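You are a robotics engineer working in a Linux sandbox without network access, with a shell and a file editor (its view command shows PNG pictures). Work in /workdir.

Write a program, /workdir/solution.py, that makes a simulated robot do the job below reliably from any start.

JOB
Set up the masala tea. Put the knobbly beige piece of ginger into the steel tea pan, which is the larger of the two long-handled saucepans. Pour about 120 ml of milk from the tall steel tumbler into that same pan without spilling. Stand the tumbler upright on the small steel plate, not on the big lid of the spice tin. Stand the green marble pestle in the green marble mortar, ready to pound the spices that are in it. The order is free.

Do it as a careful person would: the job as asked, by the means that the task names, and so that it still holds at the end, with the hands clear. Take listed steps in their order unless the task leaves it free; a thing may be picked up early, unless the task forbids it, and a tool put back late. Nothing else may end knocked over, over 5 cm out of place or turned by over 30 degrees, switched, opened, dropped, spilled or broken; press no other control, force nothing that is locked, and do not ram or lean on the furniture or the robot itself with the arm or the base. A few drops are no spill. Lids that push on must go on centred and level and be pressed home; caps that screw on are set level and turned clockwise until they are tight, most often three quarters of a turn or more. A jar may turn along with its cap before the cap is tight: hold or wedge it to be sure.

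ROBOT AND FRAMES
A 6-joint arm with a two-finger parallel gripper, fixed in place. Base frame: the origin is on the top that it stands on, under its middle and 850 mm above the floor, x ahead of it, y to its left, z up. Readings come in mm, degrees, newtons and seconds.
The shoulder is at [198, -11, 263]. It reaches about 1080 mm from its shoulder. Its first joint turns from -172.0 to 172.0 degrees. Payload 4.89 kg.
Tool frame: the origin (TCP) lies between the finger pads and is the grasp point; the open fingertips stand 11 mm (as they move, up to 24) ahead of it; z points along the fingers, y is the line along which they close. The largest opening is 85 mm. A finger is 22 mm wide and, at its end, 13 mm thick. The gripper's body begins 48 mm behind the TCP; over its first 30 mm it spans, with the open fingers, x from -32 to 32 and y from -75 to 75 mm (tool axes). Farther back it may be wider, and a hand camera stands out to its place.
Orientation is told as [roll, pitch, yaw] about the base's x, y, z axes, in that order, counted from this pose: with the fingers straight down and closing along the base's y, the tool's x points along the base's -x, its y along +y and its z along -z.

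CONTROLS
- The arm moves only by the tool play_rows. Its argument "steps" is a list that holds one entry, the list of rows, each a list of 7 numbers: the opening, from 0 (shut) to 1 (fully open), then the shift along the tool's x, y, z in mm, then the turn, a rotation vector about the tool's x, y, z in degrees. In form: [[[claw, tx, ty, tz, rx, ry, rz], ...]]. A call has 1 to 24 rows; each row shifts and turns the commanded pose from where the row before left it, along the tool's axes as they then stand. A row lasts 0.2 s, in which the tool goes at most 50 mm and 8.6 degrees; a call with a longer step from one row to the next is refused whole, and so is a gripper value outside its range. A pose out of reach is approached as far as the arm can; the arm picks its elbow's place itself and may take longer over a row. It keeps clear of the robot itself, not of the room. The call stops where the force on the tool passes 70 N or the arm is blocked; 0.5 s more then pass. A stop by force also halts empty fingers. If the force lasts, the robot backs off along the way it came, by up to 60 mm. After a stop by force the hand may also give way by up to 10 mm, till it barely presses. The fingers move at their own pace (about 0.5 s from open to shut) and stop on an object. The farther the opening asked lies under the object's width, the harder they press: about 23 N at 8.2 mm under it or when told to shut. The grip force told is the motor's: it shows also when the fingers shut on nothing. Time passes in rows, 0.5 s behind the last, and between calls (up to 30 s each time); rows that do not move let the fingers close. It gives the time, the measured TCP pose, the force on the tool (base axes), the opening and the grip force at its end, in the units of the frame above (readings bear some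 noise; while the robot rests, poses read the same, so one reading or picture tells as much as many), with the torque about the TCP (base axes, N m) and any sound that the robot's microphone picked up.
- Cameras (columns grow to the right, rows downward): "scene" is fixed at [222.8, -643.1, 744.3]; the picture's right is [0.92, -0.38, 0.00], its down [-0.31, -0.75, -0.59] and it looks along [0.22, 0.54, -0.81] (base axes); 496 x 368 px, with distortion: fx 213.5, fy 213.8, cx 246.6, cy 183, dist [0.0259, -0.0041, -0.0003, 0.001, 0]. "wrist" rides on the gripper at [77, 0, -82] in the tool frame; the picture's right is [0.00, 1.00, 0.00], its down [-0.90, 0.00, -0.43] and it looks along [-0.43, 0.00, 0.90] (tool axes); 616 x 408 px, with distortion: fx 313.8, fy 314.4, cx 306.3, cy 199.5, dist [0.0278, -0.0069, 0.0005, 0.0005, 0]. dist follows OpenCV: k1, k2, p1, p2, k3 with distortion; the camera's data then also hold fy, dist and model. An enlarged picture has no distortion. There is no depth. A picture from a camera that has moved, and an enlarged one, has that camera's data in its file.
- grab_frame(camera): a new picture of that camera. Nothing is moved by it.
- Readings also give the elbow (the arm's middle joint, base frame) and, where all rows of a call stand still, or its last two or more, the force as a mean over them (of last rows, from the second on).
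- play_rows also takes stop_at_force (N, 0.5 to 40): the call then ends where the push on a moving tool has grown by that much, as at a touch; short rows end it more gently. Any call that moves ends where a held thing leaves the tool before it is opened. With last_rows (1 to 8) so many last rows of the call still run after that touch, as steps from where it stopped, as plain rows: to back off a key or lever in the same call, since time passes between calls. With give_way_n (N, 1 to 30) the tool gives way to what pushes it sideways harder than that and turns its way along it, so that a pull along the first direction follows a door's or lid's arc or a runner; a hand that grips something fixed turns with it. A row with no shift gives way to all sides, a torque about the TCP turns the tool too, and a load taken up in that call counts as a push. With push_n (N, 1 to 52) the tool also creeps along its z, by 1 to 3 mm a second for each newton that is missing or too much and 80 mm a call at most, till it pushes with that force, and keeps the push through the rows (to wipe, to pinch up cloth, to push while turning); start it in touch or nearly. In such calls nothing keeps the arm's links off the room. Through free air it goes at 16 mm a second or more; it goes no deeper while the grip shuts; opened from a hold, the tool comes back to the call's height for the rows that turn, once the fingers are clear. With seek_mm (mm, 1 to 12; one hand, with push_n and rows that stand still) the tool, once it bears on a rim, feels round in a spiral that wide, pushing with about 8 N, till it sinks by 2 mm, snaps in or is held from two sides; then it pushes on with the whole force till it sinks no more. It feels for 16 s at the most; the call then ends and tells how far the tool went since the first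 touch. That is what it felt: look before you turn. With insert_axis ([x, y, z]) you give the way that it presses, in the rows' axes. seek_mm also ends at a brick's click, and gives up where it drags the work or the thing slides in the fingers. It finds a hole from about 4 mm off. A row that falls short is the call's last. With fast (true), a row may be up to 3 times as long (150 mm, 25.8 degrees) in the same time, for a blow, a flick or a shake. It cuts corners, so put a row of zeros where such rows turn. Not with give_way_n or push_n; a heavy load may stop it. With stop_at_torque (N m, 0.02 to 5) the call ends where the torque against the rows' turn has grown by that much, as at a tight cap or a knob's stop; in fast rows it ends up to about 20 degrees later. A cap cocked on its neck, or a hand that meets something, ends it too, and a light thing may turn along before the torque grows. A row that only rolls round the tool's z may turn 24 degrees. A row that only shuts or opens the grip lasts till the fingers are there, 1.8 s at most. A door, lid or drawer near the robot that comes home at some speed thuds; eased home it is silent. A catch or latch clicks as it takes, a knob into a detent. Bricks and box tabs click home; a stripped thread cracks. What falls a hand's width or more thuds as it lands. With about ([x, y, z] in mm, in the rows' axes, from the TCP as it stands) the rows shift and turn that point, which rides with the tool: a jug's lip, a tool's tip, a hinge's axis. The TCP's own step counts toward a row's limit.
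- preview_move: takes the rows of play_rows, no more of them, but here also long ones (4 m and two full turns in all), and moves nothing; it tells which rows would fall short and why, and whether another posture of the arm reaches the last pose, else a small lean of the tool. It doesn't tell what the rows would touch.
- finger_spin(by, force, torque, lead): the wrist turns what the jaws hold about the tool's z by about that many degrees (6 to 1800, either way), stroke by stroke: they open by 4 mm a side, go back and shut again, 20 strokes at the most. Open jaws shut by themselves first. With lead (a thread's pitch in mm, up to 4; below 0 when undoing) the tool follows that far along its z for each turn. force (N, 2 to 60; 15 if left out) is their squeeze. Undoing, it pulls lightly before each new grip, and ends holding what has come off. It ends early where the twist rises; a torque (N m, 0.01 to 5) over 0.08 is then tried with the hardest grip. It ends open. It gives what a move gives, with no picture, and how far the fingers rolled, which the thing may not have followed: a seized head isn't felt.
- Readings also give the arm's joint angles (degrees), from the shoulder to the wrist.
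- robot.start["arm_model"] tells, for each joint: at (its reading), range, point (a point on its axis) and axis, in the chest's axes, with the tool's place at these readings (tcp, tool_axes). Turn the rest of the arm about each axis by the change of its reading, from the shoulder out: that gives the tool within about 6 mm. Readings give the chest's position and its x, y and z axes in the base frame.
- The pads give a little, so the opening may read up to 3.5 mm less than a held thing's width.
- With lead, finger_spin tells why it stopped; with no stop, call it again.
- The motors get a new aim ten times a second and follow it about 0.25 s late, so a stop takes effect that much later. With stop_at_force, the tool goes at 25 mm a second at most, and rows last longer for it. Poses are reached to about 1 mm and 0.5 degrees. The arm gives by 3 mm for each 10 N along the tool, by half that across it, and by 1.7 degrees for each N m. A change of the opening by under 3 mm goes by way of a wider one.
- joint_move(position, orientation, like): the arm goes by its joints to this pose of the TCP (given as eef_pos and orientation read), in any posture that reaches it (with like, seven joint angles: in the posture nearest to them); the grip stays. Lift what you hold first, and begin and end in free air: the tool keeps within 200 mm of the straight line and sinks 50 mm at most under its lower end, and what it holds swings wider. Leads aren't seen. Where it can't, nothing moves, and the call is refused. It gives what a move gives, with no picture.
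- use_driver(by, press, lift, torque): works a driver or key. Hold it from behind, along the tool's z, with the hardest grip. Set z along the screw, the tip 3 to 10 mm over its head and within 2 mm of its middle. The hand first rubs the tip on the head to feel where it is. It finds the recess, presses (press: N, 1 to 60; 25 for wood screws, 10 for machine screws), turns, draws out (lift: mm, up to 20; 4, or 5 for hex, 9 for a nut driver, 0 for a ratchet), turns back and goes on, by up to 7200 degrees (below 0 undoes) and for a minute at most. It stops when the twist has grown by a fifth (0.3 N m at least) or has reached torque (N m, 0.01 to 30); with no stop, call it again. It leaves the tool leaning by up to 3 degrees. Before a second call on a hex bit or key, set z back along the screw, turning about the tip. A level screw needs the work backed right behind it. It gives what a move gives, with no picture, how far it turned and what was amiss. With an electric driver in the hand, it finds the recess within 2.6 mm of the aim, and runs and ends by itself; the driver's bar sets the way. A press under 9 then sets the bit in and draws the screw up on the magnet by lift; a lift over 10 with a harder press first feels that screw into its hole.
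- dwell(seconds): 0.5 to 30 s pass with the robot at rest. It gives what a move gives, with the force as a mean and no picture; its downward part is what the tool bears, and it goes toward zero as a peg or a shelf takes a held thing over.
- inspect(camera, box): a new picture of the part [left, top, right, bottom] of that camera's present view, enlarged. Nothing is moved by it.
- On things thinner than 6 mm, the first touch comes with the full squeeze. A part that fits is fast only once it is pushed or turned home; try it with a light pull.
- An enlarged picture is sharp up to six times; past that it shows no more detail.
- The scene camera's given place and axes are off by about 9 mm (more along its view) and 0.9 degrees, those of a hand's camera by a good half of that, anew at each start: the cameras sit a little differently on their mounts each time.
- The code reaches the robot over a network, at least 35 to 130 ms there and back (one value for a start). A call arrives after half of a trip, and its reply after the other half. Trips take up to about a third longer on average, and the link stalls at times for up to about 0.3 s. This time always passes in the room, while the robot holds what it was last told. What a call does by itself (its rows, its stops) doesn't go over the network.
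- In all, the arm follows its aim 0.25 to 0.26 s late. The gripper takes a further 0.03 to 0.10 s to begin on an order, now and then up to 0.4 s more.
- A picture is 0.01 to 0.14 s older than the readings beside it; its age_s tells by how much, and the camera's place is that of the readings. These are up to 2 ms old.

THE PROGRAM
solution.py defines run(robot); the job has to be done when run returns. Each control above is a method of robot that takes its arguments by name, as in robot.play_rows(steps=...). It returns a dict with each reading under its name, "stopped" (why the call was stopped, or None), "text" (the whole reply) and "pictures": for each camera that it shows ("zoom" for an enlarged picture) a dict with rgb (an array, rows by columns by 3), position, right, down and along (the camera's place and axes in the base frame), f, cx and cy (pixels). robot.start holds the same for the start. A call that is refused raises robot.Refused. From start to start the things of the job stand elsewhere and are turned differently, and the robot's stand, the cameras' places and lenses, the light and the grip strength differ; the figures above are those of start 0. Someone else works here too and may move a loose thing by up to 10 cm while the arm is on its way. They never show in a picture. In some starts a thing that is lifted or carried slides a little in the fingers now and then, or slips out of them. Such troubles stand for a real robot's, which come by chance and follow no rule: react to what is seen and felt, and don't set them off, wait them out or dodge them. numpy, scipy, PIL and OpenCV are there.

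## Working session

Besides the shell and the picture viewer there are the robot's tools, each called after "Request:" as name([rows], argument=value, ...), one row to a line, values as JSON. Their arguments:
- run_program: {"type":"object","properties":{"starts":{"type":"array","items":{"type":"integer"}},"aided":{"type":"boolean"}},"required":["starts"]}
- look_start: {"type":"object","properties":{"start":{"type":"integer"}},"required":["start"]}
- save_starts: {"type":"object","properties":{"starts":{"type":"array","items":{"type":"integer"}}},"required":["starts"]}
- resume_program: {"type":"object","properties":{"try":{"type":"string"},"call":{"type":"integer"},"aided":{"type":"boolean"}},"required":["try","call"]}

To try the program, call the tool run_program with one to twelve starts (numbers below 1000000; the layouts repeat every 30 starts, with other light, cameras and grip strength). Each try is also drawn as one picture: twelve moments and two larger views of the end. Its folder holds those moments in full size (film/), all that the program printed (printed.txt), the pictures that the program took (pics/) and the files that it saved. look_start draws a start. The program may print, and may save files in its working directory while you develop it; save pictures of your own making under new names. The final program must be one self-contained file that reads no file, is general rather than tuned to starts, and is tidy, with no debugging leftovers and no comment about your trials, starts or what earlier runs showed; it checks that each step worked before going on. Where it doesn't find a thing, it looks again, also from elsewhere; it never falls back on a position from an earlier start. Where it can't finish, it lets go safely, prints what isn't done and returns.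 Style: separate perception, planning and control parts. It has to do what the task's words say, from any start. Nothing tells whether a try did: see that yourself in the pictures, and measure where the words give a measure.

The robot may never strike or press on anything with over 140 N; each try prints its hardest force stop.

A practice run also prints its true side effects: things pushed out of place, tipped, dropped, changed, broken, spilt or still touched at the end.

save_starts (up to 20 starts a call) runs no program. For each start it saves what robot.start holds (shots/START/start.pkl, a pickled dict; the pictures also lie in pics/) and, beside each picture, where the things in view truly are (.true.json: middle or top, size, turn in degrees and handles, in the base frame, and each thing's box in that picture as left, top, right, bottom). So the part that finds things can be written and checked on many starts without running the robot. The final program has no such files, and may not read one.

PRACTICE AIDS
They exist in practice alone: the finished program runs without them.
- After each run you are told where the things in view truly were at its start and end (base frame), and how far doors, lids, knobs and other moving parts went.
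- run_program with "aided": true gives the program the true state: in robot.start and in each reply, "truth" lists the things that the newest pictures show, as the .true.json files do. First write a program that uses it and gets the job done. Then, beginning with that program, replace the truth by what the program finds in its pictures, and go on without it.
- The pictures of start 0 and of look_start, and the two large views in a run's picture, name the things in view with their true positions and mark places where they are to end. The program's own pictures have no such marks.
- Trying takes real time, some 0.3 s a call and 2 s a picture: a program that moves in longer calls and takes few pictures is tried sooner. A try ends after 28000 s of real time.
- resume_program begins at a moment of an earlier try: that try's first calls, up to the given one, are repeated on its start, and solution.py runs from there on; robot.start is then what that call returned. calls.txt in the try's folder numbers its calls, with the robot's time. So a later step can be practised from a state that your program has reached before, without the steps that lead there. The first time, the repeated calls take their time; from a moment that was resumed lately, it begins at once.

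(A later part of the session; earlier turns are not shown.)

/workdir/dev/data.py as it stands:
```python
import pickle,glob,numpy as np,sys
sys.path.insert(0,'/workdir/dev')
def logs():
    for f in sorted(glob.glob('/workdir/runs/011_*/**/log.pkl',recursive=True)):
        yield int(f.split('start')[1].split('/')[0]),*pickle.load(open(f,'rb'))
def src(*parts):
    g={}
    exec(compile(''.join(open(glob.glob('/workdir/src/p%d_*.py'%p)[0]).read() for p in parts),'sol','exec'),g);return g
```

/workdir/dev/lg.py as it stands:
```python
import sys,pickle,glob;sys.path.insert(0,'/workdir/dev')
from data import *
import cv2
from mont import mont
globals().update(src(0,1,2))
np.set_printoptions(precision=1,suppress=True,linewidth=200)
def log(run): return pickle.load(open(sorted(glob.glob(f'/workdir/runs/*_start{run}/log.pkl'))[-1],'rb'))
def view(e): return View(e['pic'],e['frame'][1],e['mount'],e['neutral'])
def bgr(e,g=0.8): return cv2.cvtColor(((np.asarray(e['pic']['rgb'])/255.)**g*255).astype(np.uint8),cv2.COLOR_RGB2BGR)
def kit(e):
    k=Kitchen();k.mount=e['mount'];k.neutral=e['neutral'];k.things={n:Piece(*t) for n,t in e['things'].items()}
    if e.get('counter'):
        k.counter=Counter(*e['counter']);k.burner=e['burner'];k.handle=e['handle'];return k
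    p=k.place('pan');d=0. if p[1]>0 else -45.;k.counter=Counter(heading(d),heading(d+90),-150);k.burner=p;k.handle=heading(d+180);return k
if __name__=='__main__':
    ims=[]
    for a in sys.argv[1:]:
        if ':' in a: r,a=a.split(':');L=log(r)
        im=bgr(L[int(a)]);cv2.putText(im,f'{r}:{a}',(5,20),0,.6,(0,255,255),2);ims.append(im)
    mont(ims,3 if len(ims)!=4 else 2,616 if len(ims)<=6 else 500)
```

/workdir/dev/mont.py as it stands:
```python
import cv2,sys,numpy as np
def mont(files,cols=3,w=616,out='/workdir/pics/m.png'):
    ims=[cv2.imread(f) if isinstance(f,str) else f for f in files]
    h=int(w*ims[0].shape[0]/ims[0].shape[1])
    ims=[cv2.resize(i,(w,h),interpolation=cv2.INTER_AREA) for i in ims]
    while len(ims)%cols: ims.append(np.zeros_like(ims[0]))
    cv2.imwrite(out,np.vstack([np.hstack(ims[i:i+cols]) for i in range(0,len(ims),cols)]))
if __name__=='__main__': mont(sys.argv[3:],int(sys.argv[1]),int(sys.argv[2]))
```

```bash
cd /workdir; cat src/p1_see.py
```

```text
# ======================================================================================
# Perception: calibrated pictures, and finding the things in them
# ======================================================================================

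Piece = namedtuple("Piece", "centre axis")              # the pestle's axis runs from head to knob
Hold = namedtuple("Hold", "name foot axis")             # a held thing, in the tool frame
Fit = namedtuple("Fit", "centre axis support")


class Counter(namedtuple("Counter", "along inward front")):
    """The worktop: its two directions, and how far inward its front edge is."""

    @property
    def wall(self):
        return self.front + WORKTOP_DEPTH

    def point(self, u, v, z=0.0):
        return u * self.along + v * self.inward + z * UP

    def holds(self, points, border=0.0):
        depth = points @ self.inward
        return (depth > self.front + border) & (depth < self.wall - border)


class View:
    """A picture with its camera's geometry.

    mount corrects the camera's given place (shift, then turn, in the hand's axes), and
    neutral is the colour that grey things have in this camera.
    """

    def __init__(self, picture, hand_axes=np.eye(3), mount=np.zeros(6), neutral=None):
        self.picture, self.hand_axes = picture, hand_axes
        self.focal = np.array([picture["f"], picture.get("fy", picture["f"])])
        self.middle = np.array([picture["cx"], picture["cy"]])
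        self.dist = np.array(picture.get("dist", np.zeros(5)), float)
        self.rgb = np.asarray(picture["rgb"], np.float32) + 6
        self.size = np.array(self.rgb.shape[1::-1])
        self.light = np.log(self.rgb.mean(-1))
        self.neutral = self.dark_tint() if neutral is None else neutral
        self.remount(mount)

    def remount(self, mount):
        axes = np.array([self.picture[k] for k in ("right", "down", "along")], float)
        self.eye = self.picture["position"] + self.hand_axes @ mount[:3]
        self.axes = axes @ turn(self.hand_axes @ mount[3:]).T
        return self

    def dark_tint(self):
        """The colour of the darker parts of the picture, which are mostly the grey worktop."""
        low, high = np.percentile(self.light, (12, 40))
        pixels = self.rgb[(self.light >= low) & (self.light <= high)]
        return np.median(pixels / pixels.mean(1, keepdims=True), axis=0)

    def colours(self):
        """The white-balanced picture, and its log ratios of red to green and green to blue."""
        rgb = cv2.GaussianBlur(self.rgb / self.neutral.astype(np.float32), (0, 0), 0.7)
        return rgb, np.log(rgb[..., 0] / rgb[..., 1]), np.log(rgb[..., 1] / rgb[..., 2])

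    def project(self, points):
        local = (points - self.eye) @ self.axes.T
        depth = np.maximum(local[..., 2], 1e-3)
        x, y = np.clip(local[..., 0] / depth, -2, 2), np.clip(local[..., 1] / depth, -2, 2)
        k1, k2, p1, p2 = self.dist[:4]
        r2 = x * x + y * y
        gain = 1 + k1 * r2 + k2 * r2 * r2
        return np.stack([x * gain + 2 * p1 * x * y + p2 * (r2 + 2 * x * x),
                         y * gain + 2 * p2 * x * y + p1 * (r2 + 2 * y * y)], -1) * self.focal + self.middle

    def inside(self, pixels, border=2):
        return ((pixels >= border) & (pixels <= self.size - 1 - border)).all(-1)

    def shows(self, point, border=20):
        return bool(self.inside(self.project(point), border))

    def rays(self, pixels):
        flat = ((np.asarray(pixels, float) - self.middle) / self.focal).reshape(-1, 1, 2)
        flat = cv2.undistortPoints(flat, np.eye(3), self.dist).reshape(-1, 2)
        return unit(np.column_stack([flat, np.ones(len(flat))]) @ self.axes)

    def on_level(self, pixels, z):
        """Where these pixels' rays meet the height z."""
        rays = self.rays(pixels)
        return self.eye + rays * (z - self.eye[2]) / np.minimum(rays[:, 2:], -1e-3)

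    def sample(self, image, pixels):
        pixels = pixels.astype(np.float32)
        return cv2.remap(image.astype(np.float32), pixels[..., 0], pixels[..., 1], cv2.INTER_LINEAR,
                         borderMode=cv2.BORDER_REPLICATE)

    def outline(self, centre, radius, bottom, top):
        """The mask of the pixels that an upright cylinder covers."""
        mask = np.zeros(self.light.shape, np.uint8)
        points = np.vstack([circle(at_height(centre, z), UP, radius, 32)[0] for z in (bottom, top)])
        points = points[(points - self.eye) @ self.axes[2] > 10]
        if len(points) > 2:
            cv2.fillConvexPoly(mask, cv2.convexHull(self.project(points).round().astype(np.int32)), 1)
        return mask > 0


def level_grid(low, high, step, z):
    x, y = np.meshgrid(np.arange(low[0], high[0], step), np.arange(low[1], high[1], step))
    return np.stack([x, y, np.full(x.shape, float(z))], -1)


def blobs(mask, least):
    """The pixels (column, row) of each connected patch of at least that size."""
    _, labels, stats, _ = cv2.connectedComponentsWithStats(mask.astype(np.uint8))
    return [np.argwhere(labels == i)[:, ::-1].astype(float)
            for i in np.flatnonzero(stats[1:, cv2.CC_STAT_AREA] >= least) + 1]


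def spread(points):
    """The middle of level points, the compass direction of their long side, and both extents."""
    middle = points.mean(0)
    variances, directions = np.linalg.eigh(np.cov(points[:, :2].T))
    return middle, bearing(directions[:, 1]), np.sqrt(12 * np.maximum(variances[::-1], 0))


def marble_green(view):
    """How much greener than grey each pixel is, in light or shade; zero for other hues."""
    rgb, _, yellow = view.colours()
    return np.where((yellow > -0.06) & (yellow < 0.24), (rgb[..., 1] - rgb[..., 0]) / (rgb[..., 1] + 30), 0)


def find_marble(view):
    """The rough place of the green marble things within the arm's reach, or None."""
    best, best_area = None, 1200.0
    for pixels in blobs(marble_green(view) > 0.085, 12):
        points = view.on_level(pixels, 35.0)
        middle, _, extent = spread(points)
        area = extent.prod()
        if 250 < np.hypot(*middle[:2]) < 1100 and middle[0] > 0 and extent[0] < 260 and area > best_area:
            best, best_area = middle, area
    return best


def find_counter(views):
    """The worktop, from its long straight front edge against the reddish floor; or None."""
    grid = level_grid((100, -1000), (1200, 900), 3, 0)
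    points, normals = [], []
    for view in views:
        pixels = view.project(grid)
        floor = (view.sample(view.colours()[1], pixels) > 0.15).astype(np.float32)
        dy, dx = np.gradient(cv2.GaussianBlur(floor, (0, 0), 1.2))
        edge = view.inside(pixels, 8) & (np.hypot(dx, dy) > 0.24)
        points.append(grid[edge])
        normals.append(-heading(np.degrees(np.arctan2(dy[edge], dx[edge]))))
    points, normals = np.vstack(points), np.vstack(normals)
    on_edge = np.zeros(len(points), bool)
    for inward in heading(np.arange(0.0, 360.0, 1.0)):
        facing, depth = normals @ inward > 0.95, points @ inward
        counts, depths = np.histogram(depth[facing], np.arange(-1000, 0, 5))
        near = facing & (np.abs(depth - depths[np.argmax(np.convolve(counts, [1, 1, 1], "same"))] - 2.5) < 12)
        if near.sum() > on_edge.sum():
            on_edge = near
    if on_edge.sum() < 200:
        return None
    middle, direction, _ = spread(points[on_edge])
    along = heading(direction) * np.sign(cosd(direction))
    inward = np.cross(UP, along) * -np.sign(middle @ np.cross(UP, along))
    return Counter(along, inward, middle @ inward)


def edge_field(view, grid):
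    """Edge directions on a level grid, as complex numbers of doubled angle and up to unit size."""
    pixels = view.project(grid)
    light = cv2.GaussianBlur(view.sample(view.light, pixels), (0, 0), 0.6)
    dy, dx = np.gradient(light)
    slope = dx + 1j * dy
    seen = view.inside(pixels)
    return seen * slope ** 2 / (np.abs(slope) ** 2 + 0.035 ** 2), seen


def ring_scores(view, kind, grid, step):
    """For each grid point, how well this kind of rim fits round it."""
    radius = RIMS[kind].radius
    field, seen = edge_field(view, grid)
    span = np.arange(-int(radius / step) - 3, int(radius / step) + 4) * step
    offset = span[None] + 1j * span[:, None]
    ring = np.exp(-0.5 * ((np.abs(offset) - radius) / 1.0) ** 2)
    ring /= ring.sum()
    share = signal.fftconvolve(seen.astype(np.float32), ring, "same")
    score = signal.fftconvolve(field, ring * np.exp(-2j * np.angle(offset)), "same").real
    score /= np.maximum(share, 0.7)
    if kind == "mortar":
        band = (np.abs(np.abs(offset) - radius - 6) < 4).astype(np.float32)
        green = view.sample(view.colours()[1], view.project(grid)) < -0.07
        green = signal.fftconvolve(green * seen, band / band.sum(), "same") / np.maximum(share, 0.7)
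        score = np.minimum(1.0, green + 0.1) * (score + green) / 2
    return score


def search_rim(views, kind, grid, step, allowed):
    """The three best allowed places on the grid for this kind of rim, as far as any fit."""
    scores = np.sort([ndimage.maximum_filter(ring_scores(view, kind, grid, step), 7)
                      for view in views], axis=0)
    score = allowed * ndimage.gaussian_filter(scores[-2:].mean(0), 2.0)
    places = []
    while len(places) < 3 and score.max() > 0.33:
        places.append(grid[np.unravel_index(np.argmax(score), score.shape)])
        score[np.linalg.norm(grid - places[-1], axis=-1) < 20] = 0
    return places


def fit_rim(view, kind, centre, axis=UP, reach=8.0, loose=False):
    """Fits a rim to the edges near its expected outline: sliding level, or in any way if loose."""
    radius, sign = RIMS[kind].radius, 1.0 if kind == "mortar" else -1.0
    light = cv2.GaussianBlur(view.light, (0, 0), 0.6)
    _, outward = circle(centre, axis, radius, 96)
    scale = view.focal[0] / np.linalg.norm(centre - view.eye)
    tilts = outward[[0, 24]]

    def ring(p):
        if loose:
            return centre + p[:3] + radius * outward @ turn(p[3:] @ tilts).T
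        return centre + [p[0], p[1], 0] + (radius + p[2]) * outward

    p = np.zeros(5 if loose else 3)
    for width in (reach, reach / 2, max(reach / 4, 1.5), 1.5):
        pixels = view.project(ring(p))
        normals = unit(np.roll(pixels, -1, 0) - np.roll(pixels, 1, 0) + 1e-9)[:, ::-1] * [1, -1]
        normals *= np.sign(((pixels - pixels.mean(0)) * normals).sum())
        span = max(width * scale, 2.0)
        offsets = np.linspace(-span, span, int(span * 4) + 1)
        lines = pixels[:, None] + offsets[:, None] * normals[:, None]
        slope = sign * (view.sample(light, lines + 0.7 * normals[:, None])
                        - view.sample(light, lines - 0.7 * normals[:, None]))
        best = np.argmax(slope * (1 - 0.3 * (offsets / span) ** 2), axis=1)
        seen = view.inside(pixels, 3)
        used = seen & (slope[np.arange(len(best)), best] > 0.05)
        if used.sum() < 20:
            return Fit(centre, axis, 0.0)
        edges = lines[np.arange(len(best)), best]

        def misses(q):
            return ((view.project(ring(q)) - edges) * normals).sum(1)[used]

        p = optimize.least_squares(lambda q: np.append(misses(q), 0 if loose else 2 * scale * q[2]),
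                                   p, loss="cauchy", f_scale=max(span / 5, 0.5)).x
    support = (np.abs(misses(p)) < max(0.9, 0.5 * scale)).sum() / max(seen.sum(), 64)
    if loose:
        return Fit(centre + p[:3], turn(p[3:] @ tilts) @ axis, support)
    return Fit(centre + [p[0], p[1], 0], axis, support if abs(p[2]) < min(1.5 + 0.03 * radius, 3.2) else 0.0)


def calibrate(sightings, mount):
    """The hand camera's mount error that makes all sightings of each rim agree on one place.

    A sighting is (view, label of the rim's stay at one place, its height, its middle's pixel).
    """
    labels = sorted({s[1] for s in sightings})
    which = np.array([labels.index(s[1]) for s in sightings])

    def places(mount):
        return np.array([view.remount(mount).on_level(pixel, z)[0, :2]
                         for view, _, z, pixel in sightings])

    first = places(mount)
    noise = np.array([0.2 + (view.eye[2] - z) / 1200 for view, _, z, _ in sightings])[:, None]

    def misses(p):
        errors = (places(p[:6]) - p[6:].reshape(-1, 2)[which]) / noise
        return np.concatenate([errors.ravel(), p[:6] / [6, 6, 6, 0.6, 0.6, 0.6]])

    p = np.concatenate([mount] + [np.median(first[which == i], 0) for i in range(len(labels))])
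    for scale in (8.0, 2.0):
        p = optimize.least_squares(misses, p, loss="cauchy", f_scale=scale, ftol=1e-4).x
    return p[:6]


def find_handle(views, pan):
    """The compass direction of the pan's handle: the spoke with an edge along both its sides."""
    grid = level_grid(pan[:2] - 240, pan[:2] + 240, 2.0, 212.0)
    directions = np.arange(-180.0, 180.0, 1.0)
    along, across = np.meshgrid(np.arange(90.0, 215.0, 4.0), np.arange(-14.0, 15.0, 2.0))
    spokes = (pan + along[..., None] * heading(directions)[:, None, None]
              + across[..., None] * heading(directions + 90)[:, None, None])
    cells = np.round((spokes - grid[0, 0]) / 2.0).astype(int)
    total = np.zeros(len(directions))
    for view in views:
        field = edge_field(view, grid)[0][cells[..., 1], cells[..., 0]]
        lines = -(field * np.exp(-2j * np.radians(directions))[:, None, None]).real.mean(2)
        total += np.minimum(lines[:, :5].max(1), lines[:, -5:].max(1))
    return directions[np.argmax(ndimage.gaussian_filter1d(total, 1.5, mode="wrap"))]


def ginger_patches(view, hidden=False):
    """The pixels of each beige patch."""
    rgb, red, yellow = view.colours()
    mask = (yellow > 0.22) & (yellow - red > 0.13) & (red > 0.02) & (red < 0.22)
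    mask &= (rgb[..., 1] - rgb[..., 2] > 11) & ~np.asarray(hidden)
    return blobs(cv2.morphologyEx(mask.astype(np.uint8), cv2.MORPH_CLOSE, np.ones((3, 3))), 25)


def find_ginger(view, floor, hidden=False):
    """All patches of the ginger's colour and size, taken to lie on a surface at that height."""
    found = []
    for pixels in ginger_patches(view, hidden):
        if view.inside(pixels).all():
            middle, direction, extent = spread(view.on_level(pixels, floor + GINGER_HEIGHT / 2))
            if 16 < extent[0] < 38 and 11 < extent[1] < 29:
                found.append(Piece(middle, heading(direction)))
    return found


def pestle_cover(view, rays, pestle):
    """For each ray, how far the pestle covers it, from 0 to 1."""
    eye = view.eye - pestle.centre
    along = rays @ pestle.axis
    nearest = (along * (eye @ pestle.axis) - rays @ eye) / np.maximum(1 - along ** 2, 1e-3)
    ends = np.sort([(s * PESTLE_HALF * pestle.axis - eye) @ rays.T for s in (-1, 1)], axis=0)
    depth = np.clip(nearest, *ends)[:, None] + np.linspace(-14, 14, 9)
    s = eye @ pestle.axis + depth * along[:, None]
    out = np.sqrt(np.maximum(eye @ eye + 2 * depth * (rays @ eye)[:, None] + depth ** 2 - s ** 2, 0))
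    gap = np.maximum(out - np.interp(s, *PESTLE_PROFILE.T), np.abs(s) - PESTLE_HALF).min(1)
    return 0.5 - 0.5 * np.tanh(gap / max(0.6, np.linalg.norm(eye) / view.focal[0]))


def fit_pestle(view, model, starts, hidden):
    """Fits the outline of model(parameters) to the green pixels, from the best of these starts.

    Gives the pestle, and the share of its outline's area by which the picture disagrees.
    """
    guesses = [model(np.array(start, float)) for start in starts]
    region = np.zeros(view.light.shape, np.uint8)
    scale = view.focal[0] / np.linalg.norm(guesses[0].centre - view.eye)
    for guess in guesses:
        ends = view.project(guess.centre + np.outer([-1, 1], PESTLE_HALF * guess.axis)).round()
        cv2.line(region, *(tuple(int(v) for v in end) for end in ends), 1, int(56 * scale) + 1)
    stride = max(1, int(round(scale * 0.9)))
    rows, columns = np.nonzero(((region > 0) & ~hidden)[::stride, ::stride])
    green = marble_green(view)[::stride, ::stride][rows, columns]
    if (green > 0.07).sum() < 30:
        return guesses[0], 1.0
    green = np.clip(green / np.percentile(green[green > 0.07], 75) * 3.0 - 1.05, 0, 1)
    rays = view.rays(np.column_stack([columns, rows]) * stride)
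    fits = []
    for start in np.array(starts, float):
        fit = optimize.least_squares(lambda q: pestle_cover(view, rays, model(start + q)) - green,
                                     np.full(len(start), 0.01), max_nfev=25, ftol=1e-4)
        fits.append((2 * fit.cost, tuple(start + fit.x)))
    cost, best = min(fits)
    pestle = model(np.array(best))
    return pestle, cost / max(pestle_cover(view, rays, pestle).sum(), 1.0)


def mortar_outline(view, mortar):
    if mortar is None:
        return np.zeros(view.light.shape, bool)
    return (view.outline(mortar, MORTAR_RADIUS + 2, 22, RIMS["mortar"].height)
            | view.outline(mortar, MORTAR_RADIUS - 10, 0, 22))


def find_loose_pestle(view, mortar):
    """The pestle where it lies or stands on the worktop, and its misfit."""
    hidden = mortar_outline(view, mortar)
    mask = (marble_green(view) > 0.08) & ~hidden
    found = [(None, 1.0)]
    for pixels in blobs(cv2.morphologyEx(mask.astype(np.uint8), cv2.MORPH_CLOSE, np.ones((3, 3))), 120):
        middle, direction, extent = spread(view.on_level(pixels, PESTLE_RADIUS))
        if extent[0] > 150 or not 12 < extent[1] < 55 or not view.inside(pixels).all():
            continue
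        if extent[0] > 55:
            found.append(fit_pestle(view, lambda q: Piece(at_height(q, PESTLE_RADIUS), heading(q[2])),
                                    [(*middle[:2], direction), (*middle[:2], direction + 180)], hidden))
        if found[-1][1] > 0.1 and (mortar is None or apart(middle, mortar) > MORTAR_RADIUS + 40):
            found.append(fit_pestle(view, lambda q: Piece(at_height(q, PESTLE_HALF), UP),
                                    [view.on_level(pixels, 60.0).mean(0)[:2]], hidden))
    return min(found, key=lambda f: f[1])


def outline_contrast(view, image, centres, axes):
    """For each supposed pestle, how much higher the image is on it than just beside it."""
    centres, axes = centres[:, None], axes[:, None]
    ray = unit(centres - view.eye)
    side, facing = unit(np.cross(axes, ray)), (axes * ray).sum(-1, keepdims=True)
    along, angles = np.linspace(-38, 42, 15)[:, None], np.linspace(-75, 75, 9)[:, None]
    spine, radius = centres + along * axes, np.interp(along, *PESTLE_PROFILE.T)
    across, beyond = side * sind(angles), unit(axes - facing * ray) * cosd(angles)
    knob = centres + 43 * axes + 15 * across + 7.5 * np.sqrt(1 + 3 * facing ** 2) * beyond

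    def step(points, outward):
        inner, outer = (view.sample(image, view.project(points + d * outward)) for d in (-2.2, 2.2))
        return (inner - outer).sum(1)

    length = np.sqrt(1 - facing.ravel() ** 2)
    flanks = step(spine + radius * side, side) + step(spine - radius * side, -side)
    contrast = (length * flanks + step(knob, across + beyond)) / (length * 2 * len(along) + 2 * len(angles))
    return contrast * view.sample(image, view.project(spine)).mean(1)


def green_as_mortar(view, mortar):
    """How nearly each pixel is as green as the mortar's top; its inside is duller."""
    rgb = view.colours()[0]
    green = rgb[..., 1] - rgb[..., 0]
    top = np.median(view.sample(green, view.project(circle(mortar, UP, MORTAR_TOP_RADIUS, 24)[0][None])))
    return np.clip(1.2 * green / max(top, 3.0), 0, 1)


def find_pestle_in_mortar(views, mortar):
    """The pestle standing or leaning head down in the mortar, and its misfit."""
    tilt, offset, height = PESTLE_LEANING
    upright = level_grid(mortar[:2] - 15, mortar[:2] + 16, 1.5, MORTAR_FLOOR + PESTLE_HALF + 1).reshape(-1, 3)
    way, ahead, aside = np.reshape(np.meshgrid(np.arange(0, 360, 2), [-3, 0, 3], np.linspace(-3, 3, 5)), (3, -1, 1))
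    toward = heading(way.ravel())
    leaning = at_height(mortar, height) + (offset + ahead) * toward + aside * np.cross(UP, toward)
    centres = np.vstack([upright, leaning])
    axes = np.vstack([np.tile(UP, (len(upright), 1)), UP * cosd(tilt) + toward * sind(tilt)])
    contrast = np.mean([outline_contrast(view, green_as_mortar(view, mortar), centres, axes) for view in views], 0)
    best = np.argmax(contrast)
    return Piece(centres[best], axes[best]), 0.024 / max(contrast[best], 0.024)


def find_held_tumbler(view, frame, hold):
    """How the tumbler sits in the hand now, from its rim; and the share of the rim that fits."""
    place, axes = frame
    height = RIMS["tumbler"].height
    best = None
    for swing, slide in ((0, 0), (0, 7), (9, 0), (-9, 0), (9, 9), (-9, 9), (0, 15), (18, 0), (-18, 0)):
        frame_now = axes @ turn([0, swing, 0])
        fit = fit_rim(view, "tumbler", place + frame_now @ (hold.foot + (height - slide) * hold.axis),
                      frame_now @ hold.axis, reach=6.0, loose=True)
        if best is None or fit.support > best.support:
            best = fit
        if best.support > 0.8:
            break
    axis = unit(axes.T @ best.axis * [1, 0, 1])
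    return Hold("tumbler", (axes.T @ (best.centre - place) - height * axis) * [1, 0, 1], axis), best.support


class Kitchen:
    """What the pictures have shown: the hand camera's calibration, and where the things are."""

    def __init__(self):
        self.mount, self.neutral = np.zeros(6), None
        self.sightings, self.stays = [], dict.fromkeys(RIMS, 0)
        self.counter = self.burner = self.handle = None
        self.things = {}

    def place(self, name):
        return self.things[name].centre if name in self.things else None

    def view(self, picture, hand_axes):
        return View(picture, hand_axes, self.mount, self.neutral)

    def stove_point(self, u, v):
        return at_height(self.burner, 0) + self.counter.point(u, v)

    def on_stove(self, point):
        if self.burner is None:
            return False
        offset = point - self.stove_point(*STOVE_MIDDLE)
        return (abs(offset @ self.counter.along) < STOVE_HALF[0] - 5
                and abs(offset @ self.counter.inward) < STOVE_HALF[1] - 10)

    def read_counter(self, views):
        self.neutral = np.median([view.dark_tint() for view in views], axis=0)
        for view in views:
            view.neutral = self.neutral
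        self.counter = find_counter(views) or self.counter

    def read_survey(self, views):
        """Finds all things anew from pictures that cover the worktop."""
        known, self.things = self.things, {}
        seen = {}
        for kind in RIMS:
            fits = self.rim_fits(views, kind, known[kind].centre) if kind in known else []
            if len(fits) < 2:
                fits = self.rim_search(views, kind, self.counter.point(650, self.counter.front + 330), 620)
            if fits:
                seen[kind] = fits
                self.things[kind] = Piece(np.median([fit.centre for _, fit in fits], axis=0), UP)
        self.note_rims(seen)
        for view in views:
            view.remount(self.mount)
        if self.burner is None:
            self.counter = find_counter(views) or self.counter
        if "pan" in self.things:
            self.handle = heading(find_handle(views, self.place("pan")))
            self.burner = self.place("pan") if self.burner is None else self.burner
        self.search(views, "pestle")
        self.search(views, "ginger")

    def rim_fits(self, views, kind, guess, reach=12.0):
        fits = [(view, fit_rim(view, kind, guess, reach=reach)) for view in views if view.shows(guess, 8)]
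        return [(view, fit) for view, fit in fits if fit.support > 0.55]

    def rim_search(self, views, kind, middle, span):
        """The fits of the best candidate within span of the middle that is none of the other things."""
        step = 2.0
        grid = level_grid(middle[:2] - span, middle[:2] + span, step, RIMS[kind].height)
        allowed = self.counter.holds(grid, -30) & (np.abs(grid[..., :2] - [20, 0]) > [140, 200]).any(-1)
        for other in set(RIMS) & set(self.things) - {kind}:
            if {kind, other} != {"tumbler", "plate"}:
                allowed &= (np.linalg.norm(grid[..., :2] - self.place(other)[:2], axis=-1)
                            > RIMS[other].radius + 0.6 * RIMS[kind].radius)
        candidates = [self.rim_fits(views, kind, place) for place in search_rim(views, kind, grid, step, allowed)]
        return max(candidates, key=lambda fits: sum(fit.support ** 3 for _, fit in fits), default=[])

    def note_rims(self, seen):
        """Takes in new fits of rims: refines the calibration with them, then sets the places."""
        pixels = {kind: [view.project(fit.centre) for view, fit in fits] for kind, fits in seen.items()}
        if len(self.sightings) < 36:
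            for kind in set(seen) & {"mortar", "pan", "tumbler", "plate"}:
                self.stays[kind] += len(seen[kind]) > 1 or apart(seen[kind][0][1].centre, self.place(kind)) > 6
                self.sightings += [(view, (kind, self.stays[kind]), fit.centre[2], pixel)
                                   for (view, fit), pixel in zip(seen[kind], pixels[kind]) if fit.support > 0.75]
            if self.sightings:
                self.mount = calibrate(self.sightings, self.mount)
        for kind, fits in seen.items():
            places = [view.remount(self.mount).on_level(pixel, fit.centre[2])[0]
                      for (view, fit), pixel in zip(fits, pixels[kind])]
            self.things[kind] = Piece(np.median(places, axis=0), UP)

    def ginger_candidates(self, view):
        """The ginger-like pieces on the worktop or the stove, outside the vessels."""
        hidden = mortar_outline(view, self.place("mortar"))
        for kind in {"tin", "cup", "pan"} & set(self.things):
            hidden |= view.outline(self.place(kind), RIMS[kind].radius + 4,
                                   PAN_FLOOR if kind == "pan" else 0, RIMS[kind].height)
        found = [piece for floor in (0.0, STOVE_TOP) for piece in find_ginger(view, floor, hidden)
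                 if self.on_stove(piece.centre) == (floor > 0)]
        return [piece for piece in found
                if self.counter.holds(piece.centre, -25) and 220 < np.hypot(*piece.centre[:2]) < 1130]

    def pestle_candidate(self, views):
        """The pestle's best fit in these pictures and its misfit: on the worktop, or else in the mortar."""
        mortar = self.place("mortar")
        found = [find_loose_pestle(view, mortar) for view in views]
        if mortar is not None and all(misfit > 0.12 for _, misfit in found):
            free = [view for view, fit in self.rim_fits(views, "mortar", mortar) if fit.support > 0.65]
            found += [find_pestle_in_mortar(free, mortar)] if free else []
        return min(found, key=lambda f: f[1])

    def search(self, views, name):
        """Takes the best candidate in these pictures as the thing's place, if there is one."""
        if name == "pestle":
            pestle, misfit = self.pestle_candidate(views)
            if misfit < 0.25:
                self.things[name] = pestle
        elif name == "ginger":
            found = [piece for view in views for piece in self.ginger_candidates(view)]
            if found:
                self.things[name] = max(found, key=lambda a: sum(apart(a.centre, b.centre) < 12 for b in found))
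        else:
            fits = self.rim_search(views, name, self.place(name), 240)
            if fits:
                self.things[name] = Piece(fits[-1][1].centre, UP)

    def confirm(self, view, name):
        """Whether the picture shows the thing where it is expected; if so, its place is refined."""
        expected = self.things[name]
        if name in RIMS:
            fits = self.rim_fits([view], name, expected.centre, 8.0)
            if fits:
                self.note_rims({name: fits})
            return bool(fits)
        if name == "ginger":
            found = self.ginger_candidates(view)
        else:
            pestle, misfit = self.pestle_candidate([view])
            found = [pestle] if misfit < 0.16 and angle_between(pestle.axis, expected.axis) < 6 else []
        found = [piece for piece in found if np.linalg.norm(piece.centre - expected.centre) < 8]
        if found:
            from_above = angle_between(unit(view.eye - expected.centre), UP) < 12
            self.things[name] = found[0] if name == "pestle" or from_above else Piece(found[0].centre, expected.axis)
        return bool(found)

    def ginger_is_in_pan(self, view):
        pan = self.place("pan")
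        return any(apart(piece.centre, pan) < RIMS["pan"].radius for piece in find_ginger(view, PAN_FLOOR))
```

```bash
cd /workdir; cat runs/017_start93/dbg.txt | cut -c1-260; ls runs/017_start93 runs/017_start93/film; cat runs/017_start93/calls.txt | sed -n 25,75p | cut -c1-200
```

```text
[26] survey dir-44.6 -149 h135 mortar [ 496.4 -492.2]; pan [ 827.4 -515.2]; tin [587.2 -19.9]; tumbler [ 322.2 -255.2]; plate [294.9 -89.2]; cup [ 480.7 -274.7]; pestle [ 564.  -511.8] 88; ginger [ 637.1 -690.2]
[30] confirm pestle False [ 564.  -511.8   15.4] az88 el0 pic6
[34] confirm pestle True [ 562.8 -513.8   15.4] az-90 el0 pic7
[35] plan_shove pestle 2 [ 562.7 -558.4   28.4   89.9   28. ] [ 527.6 -619.    28.4   89.9   28. ]
[35] plan_shove pestle 2 [ 562.7 -558.4   28.4   89.9   28. ] [ 527.6 -619.    28.4   89.9   28. ]
[39] confirm pestle True [ 563.6 -513.7   15.4] az-89 el0 pic8
[51] confirm pestle True [ 531.9 -574.1   15.4] az-94 el0 pic9
[55] confirm pestle True [ 532.  -574.1   15.4] az-94 el0 pic10
[62] take pestle [ 530.1 -599.2   28.    85.7   35. ] w30.1 hold foot[54.6  0.3 53.4] up-54.9
[66] confirm mortar False [ 496.4 -492.2   54. ] az0 el90 pic11
[70] confirm mortar True [ 478.4 -496.2   54. ] az0 el90 pic12
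yaw 252.0
   T hover [ 15.6  46.2 124. ] tilt 101 yaw -105.0 [71.0, 176.0] foot [14.1 43.7 74.3] F [0.7, -0.1, -2.4] w 30.1
[76] touch_down 54.96 [ 492.1 -452.7]
   T top [ 14.6  46.2 105. ] tilt 101 yaw -105.0 [52.0, 157.0] foot [13.8 43.5 55. ] F [1.0, 0.4, 0.7] w 30.1
[82] touch_down 27.64 [ 493.5 -499.1]
   T down [15.6 -0.8 78. ] tilt 101 yaw -105.0 [26.0, 131.0] foot [15.2 -2.9 27.6] F [0.3, 0.5, -1.2] w 30.1
[84] miss [6.2 0.3] [ 461.7 -504.3   97.8  251.9  -55.2]
t: 156.3
eef_pos: [461.7, -504.3, 97.8]
orientation: [-0.1, -55.2, 72.0]
wrist_force: [1.1, -1.0, 1.1]
mean force: [0.8, -0.8, 0.78]
ft_torque: [-0.02, -0.02, 0.01]
width: 30.1
gripper_force: 25.9
joint angles: [-73.9, 56.0, 0.0, 62.8, 68.8, 62.5, -158.8]
elbow: [163.1, -335.3, 498.2]
chest position: [0.0, 0.0, 262.9]
chest axes: [[1.0, 0.0, 0.0], [0.0, 1.0, 0.0], [0.0, 0.0, 1.0]]
   T rub True [-12.4   6.2  72. ] tilt 101 yaw -106.0 [20.0, 125.0] foot [-12.9   4.1  21.5] F [0.3, -0.9, 1.5] w 30.1
   T rub True [13.6 -1.8 73. ] tilt 101 yaw -104.0 [20.0, 125.0] foot [12.4 -3.5 22.1] F [-2.9, -1.1, 2.4] w 30.1
   T rub True [-11.4   6.2  72. ] tilt 101 yaw -107.0 [19.0, 125.0] foot [-12.2   4.3  21. ] F [2.3, -1.0, 0.2] w 30.1
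   T rub True [ 0.6  3.2 72. ] tilt 101 yaw -106.0 [19.0, 124.0] foot [-0.1  1.1 20.7] F [-0.1, -0.7, 0.7] w 30.1
[95] touch_down 20.77 [ 489.5 -506. ]
   T down [11.6 -7.8 72. ] tilt 101 yaw -106.0 [19.0, 124.0] foot [11.1 -9.8 20.8] F [-0.3, 0.0, 0.4] w 30.1
   T rub True [-14.4   0.2  69. ] tilt 101 yaw -107.0 [17.0, 122.0] foot [-15.   -1.4  18.6] F [1.3, -0.7, 1.6] w 30.1
   T rub True [11.6 -7.8 68. ] tilt 101 yaw -105.0 [16.0, 121.0] foot [10.5 -9.9 17.6] F [-1.7, 0.2, 1.5] w 30.1
   T rub True [-13.4   1.2  68. ] tilt 101 yaw -107.0 [16.0, 121.0] foot [-13.5  -1.1  17.7] F [2.2, -1.0, 1.2] w 30.1
   T rub True [-2.4 -2.8 68. ] tilt 101 yaw -105.0 [15.0, 121.0] foot [-3.2 -4.6 17.3] F [-0.6, -0.2, 0.7] w 30.1
   T open [ -6.4 -16.8  56. ] tilt 145 yaw -105.0 [15.0, 98.0] foot  F [0.0, -0.4, 0.1] w 43.9
   T out [ -6.4 -16.8  56. ] tilt 145 yaw -105.0 [15.0, 98.0] foot  F [-0.6, -1.5, 1.3] w 43.9
[112] confirm mortar True [ 479.7 -493.    54. ] az0 el90 pic13
[116] find_pestle_in_mortar [ 476.7 -511.8   56. ] az-108 el39 0.09 pic14
[116] pestle_stands False
[116] TROUBLE in stand_pestle the pestle is not seen upright in the mortar [ 353.2 -573.3  100.5   32.    85.5] 85.3 stopped in row 11: the force on the tool changed by as much as was asked; the commanded pose now lies on the row's line, as far along as the to
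[137] miss [3.  0.2] [ 546.9 -640.4  425.8   25.2   40.5]
[139] find_pestle_in_mortar [ 471.9 -514.5   56. ] az-104 el39 0.06 pic18
[139] survey dir-44.6 -149 h135 mortar [ 477.9 -496.7]; pan [ 827.8 -514.8]; tin [587.1 -19.4]; tumbler [ 321.8 -254.9]; plate [294.9 -89.3]; cup [ 480.5 -274.8]; pestle [ 471.9 -514.5] -104; ginger [ 638.  -690.5]
[143] confirm mortar True [ 478.1 -496.9   54. ] az0 el90 pic19
[146] miss [2.8 0.4] [ 403.7 -571.   171.8   45.    55.7]
[148] find_pestle_in_mortar [ 472.8 -511.9   56. ] az-104 el39 0.05 pic20
[148] pestle_stands False
[153] find_pestle_in_mortar [ 472.8 -511.9   56. ] az-104 el39 0.04 pic21
[153] confirm pestle True [ 472.8 -511.9   56. ] az-104 el39 pic21
[158] find_pestle_in_mortar [ 472.8 -511.9   56. ] az-104 el39 0.04 pic22
[158] confirm pestle True [ 472.8 -511.9   56. ] az-104 el39 pic22
[165] take pestle [ 466.2 -538.2   89.4   76.     3. ] w29.7 hold foot[62.8  0.3 68.7] up-47.8
[169] confirm mortar True [ 478.1 -496.6   54. ] az0 el90 pic23
yaw 72.0
   T hover [-17.1 -51.4 126. ] tilt 83 yaw 75.0 [74.0, 178.0] foot [-14.5 -42.7  74.4] F [-0.6, 0.1, -1.7] w 29.7
[174] touch_down 52.73 [ 462.7 -540.5]
   T top [-18.1 -52.4 104. ] tilt 83 yaw 76.0 [52.0, 156.0] foot [-15.5 -43.9  52.7] F [-0.4, 0.2, -0.4] w 29.7
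[179] touch_down 22.29 [ 467.4 -493.5]
   T down [-13.1  -5.4  73. ] tilt 84 yaw 76.0 [21.0, 125.0] foot [-10.7   3.1  22.3] F [0.2, 0.1, -0.7] w 29.7
   T rub True [  9.9 -11.4  72. ] tilt 84 yaw 72.0 [20.0, 124.0] foot [11.9 -3.4 21.2] F [-2.0, 1.2, 1.7] w 29.7
   T rub True [-14.1  -4.4  72. ] tilt 84 yaw 78.0 [20.0, 124.0] foot [-11.7   3.8  21.6] F [1.8, 0.8, 1.4] w 29.7
[185] miss [2.7 0.6] [ 492.1 -491.9  111.    71.9  -47.7]
   T rub True [  8.9 -11.4  70. ] tilt 85 yaw 69.0 [18.0, 122.0] foot [10.9 -3.3 19.6] F [-3.9, 1.9, 3.3] w 29.7
   T rub True [-2.1 -7.4 70. ] tilt 85 yaw 76.0 [18.0, 121.0] foot [ 0.9 -0.5 19.2] F [0.5, -0.3, 2.0] w 29.7
[192] touch_down 21.30 [ 467.8 -488. ]
   T down [-13.1   1.6  72. ] tilt 85 yaw 76.0 [20.0, 123.0] foot [-10.4   8.6  21.3] F [0.5, -0.1, -0.8] w 29.7
   T rub True [12.9 -5.4 71. ] tilt 85 yaw 74.0 [19.0, 123.0] foot [14.9  1.3 20.6] F [-0.5, 1.1, 0.7] w 29.7
   T rub True [-13.1   3.6  69. ] tilt 85 yaw 79.0 [17.0, 121.0] foot [-10.3  10.1  18.4] F [2.0, 0.3, 2.1] w 29.7
   T rub True [11.9 -4.4 69. ] tilt 86 yaw 73.0 [17.0, 120.0] foot [14.1  2.6 18.3] F [-1.3, -0.2, 2.2] w 29.7
   T rub True [-0.1 -1.4 69. ] tilt 86 yaw 76.0 [17.0, 121.0] foot [ 2.6  5.5 18.6] F [-0.4, 0.5, 1.6] w 29.7
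[205] touch_down 24.37 [ 462.8 -497.8]
   T down [-17.1  -6.4  75. ] tilt 88 yaw 78.0 [24.0, 126.0] foot [-15.4  -1.2  24.4] F [0.8, 0.7, 0.1] w 29.7
[207] miss [3.4 0.7] [ 490.9 -498.1  112.5   72.   -47.5]
   T rub True [  7.9 -14.4  71. ] tilt 89 yaw 39.0 [20.0, 122.0] foot [ 9.6 -9.1 21.2] F [-3.4, 0.4, 0.2] w 29.7
[210] miss [2.5 0.4] [ 466.7 -490.3  110.5   72.2  -47.5]
   T rub True [-15.1  -5.4  69. ] tilt 91 yaw -136.0 [18.0, 120.0] foot [-13.2  -1.9  19.1] F [2.8, -0.1, 0.8] w 29.7
   T rub True [  8.9 -11.4  68. ] tilt 91 yaw -98.0 [18.0, 119.0] foot [ 9.4 -8.4 18.2] F [-3.1, 1.5, 2.4] w 29.7
   T rub True [-2.1 -9.4 68. ] tilt 91 yaw -125.0 [17.0, 119.0] foot [-0.8 -5.7 17.6] F [0.6, -0.1, 3.7] w 29.7
   T open [-1.1 -8.4 68. ] tilt 90 yaw 147.0 [17.0, 118.0] foot  F [-1.4, -0.6, 0.5] w 44.0
   T out [-1.1 -8.4 68. ] tilt 90 yaw 147.0 [17.0, 118.0] foot  F [0.0, -0.8, -0.2] w 44.0
[222] confirm mortar True [ 478.2 -497.2   54. ] az0 el90 pic24
[227] find_pestle_in_mortar [ 478.2 -501.7   68.5] az0 el90 0.05 pic25
[227] pestle_stands True
runs/017_start93:
calls.txt
dbg.txt
film
film.png
log.pkl
pics
printed.txt
solution.py

runs/017_start93/film:
00_0s.png
01_33s.png
02_95s.png
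03_134s.png
04_162s.png
05_196s.png
06_269s.png
07_331s.png
08_349s.png
09_363s.png
10_382s.png
11_400s.png
25 34.3 s dwell
26 34.4 s grab_frame
27 52.2 s preview_move
28 54.6 s play_rows
29 55.6 s dwell
30 55.7 s grab_frame
31 57.8 s preview_move
32 60.0 s play_rows
33 61.0 s dwell
34 61.1 s grab_frame
35 63.1 s play_rows
36 69.0 s preview_move
37 73.9 s play_rows
38 75.0 s dwell
39 75.1 s grab_frame
40 77.8 s play_rows
41 81.7 s play_rows
42 82.8 s dwell
43 83.8 s play_rows
44 85.8 s play_rows
45 89.6 s play_rows
46 91.0 s play_rows
47 93.8 s play_rows
48 94.1 s preview_move
49 95.4 s play_rows
50 96.5 s dwell
51 96.6 s grab_frame
52 99.1 s preview_move
53 100.4 s play_rows
54 101.5 s dwell
55 101.6 s grab_frame
56 106.0 s play_rows
57 110.0 s play_rows
58 111.0 s dwell
59 112.0 s play_rows
60 113.6 s play_rows
61 114.8 s play_rows
62 117.6 s play_rows
63 117.9 s preview_move
64 120.1 s play_rows
65 121.2 s dwell
66 121.2 s grab_frame
67 121.9 s preview_move
68 124.5 s play_rows
69 125.5 s dwell
70 125.6 s grab_frame
71 126.3 s preview_move
72 130.1 s play_rows
73 133.9 s play_rows
74 133.9 s grab_frame
75 139.3 s play_rows
```

```bash
cd /workdir; python3 dev/lg.py 93:8 9 10 11 12 13; cat runs/017_start93/printed.txt | head -30
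```

```text
None
calls 227 pics 26 cpu 48 t 399.8
```

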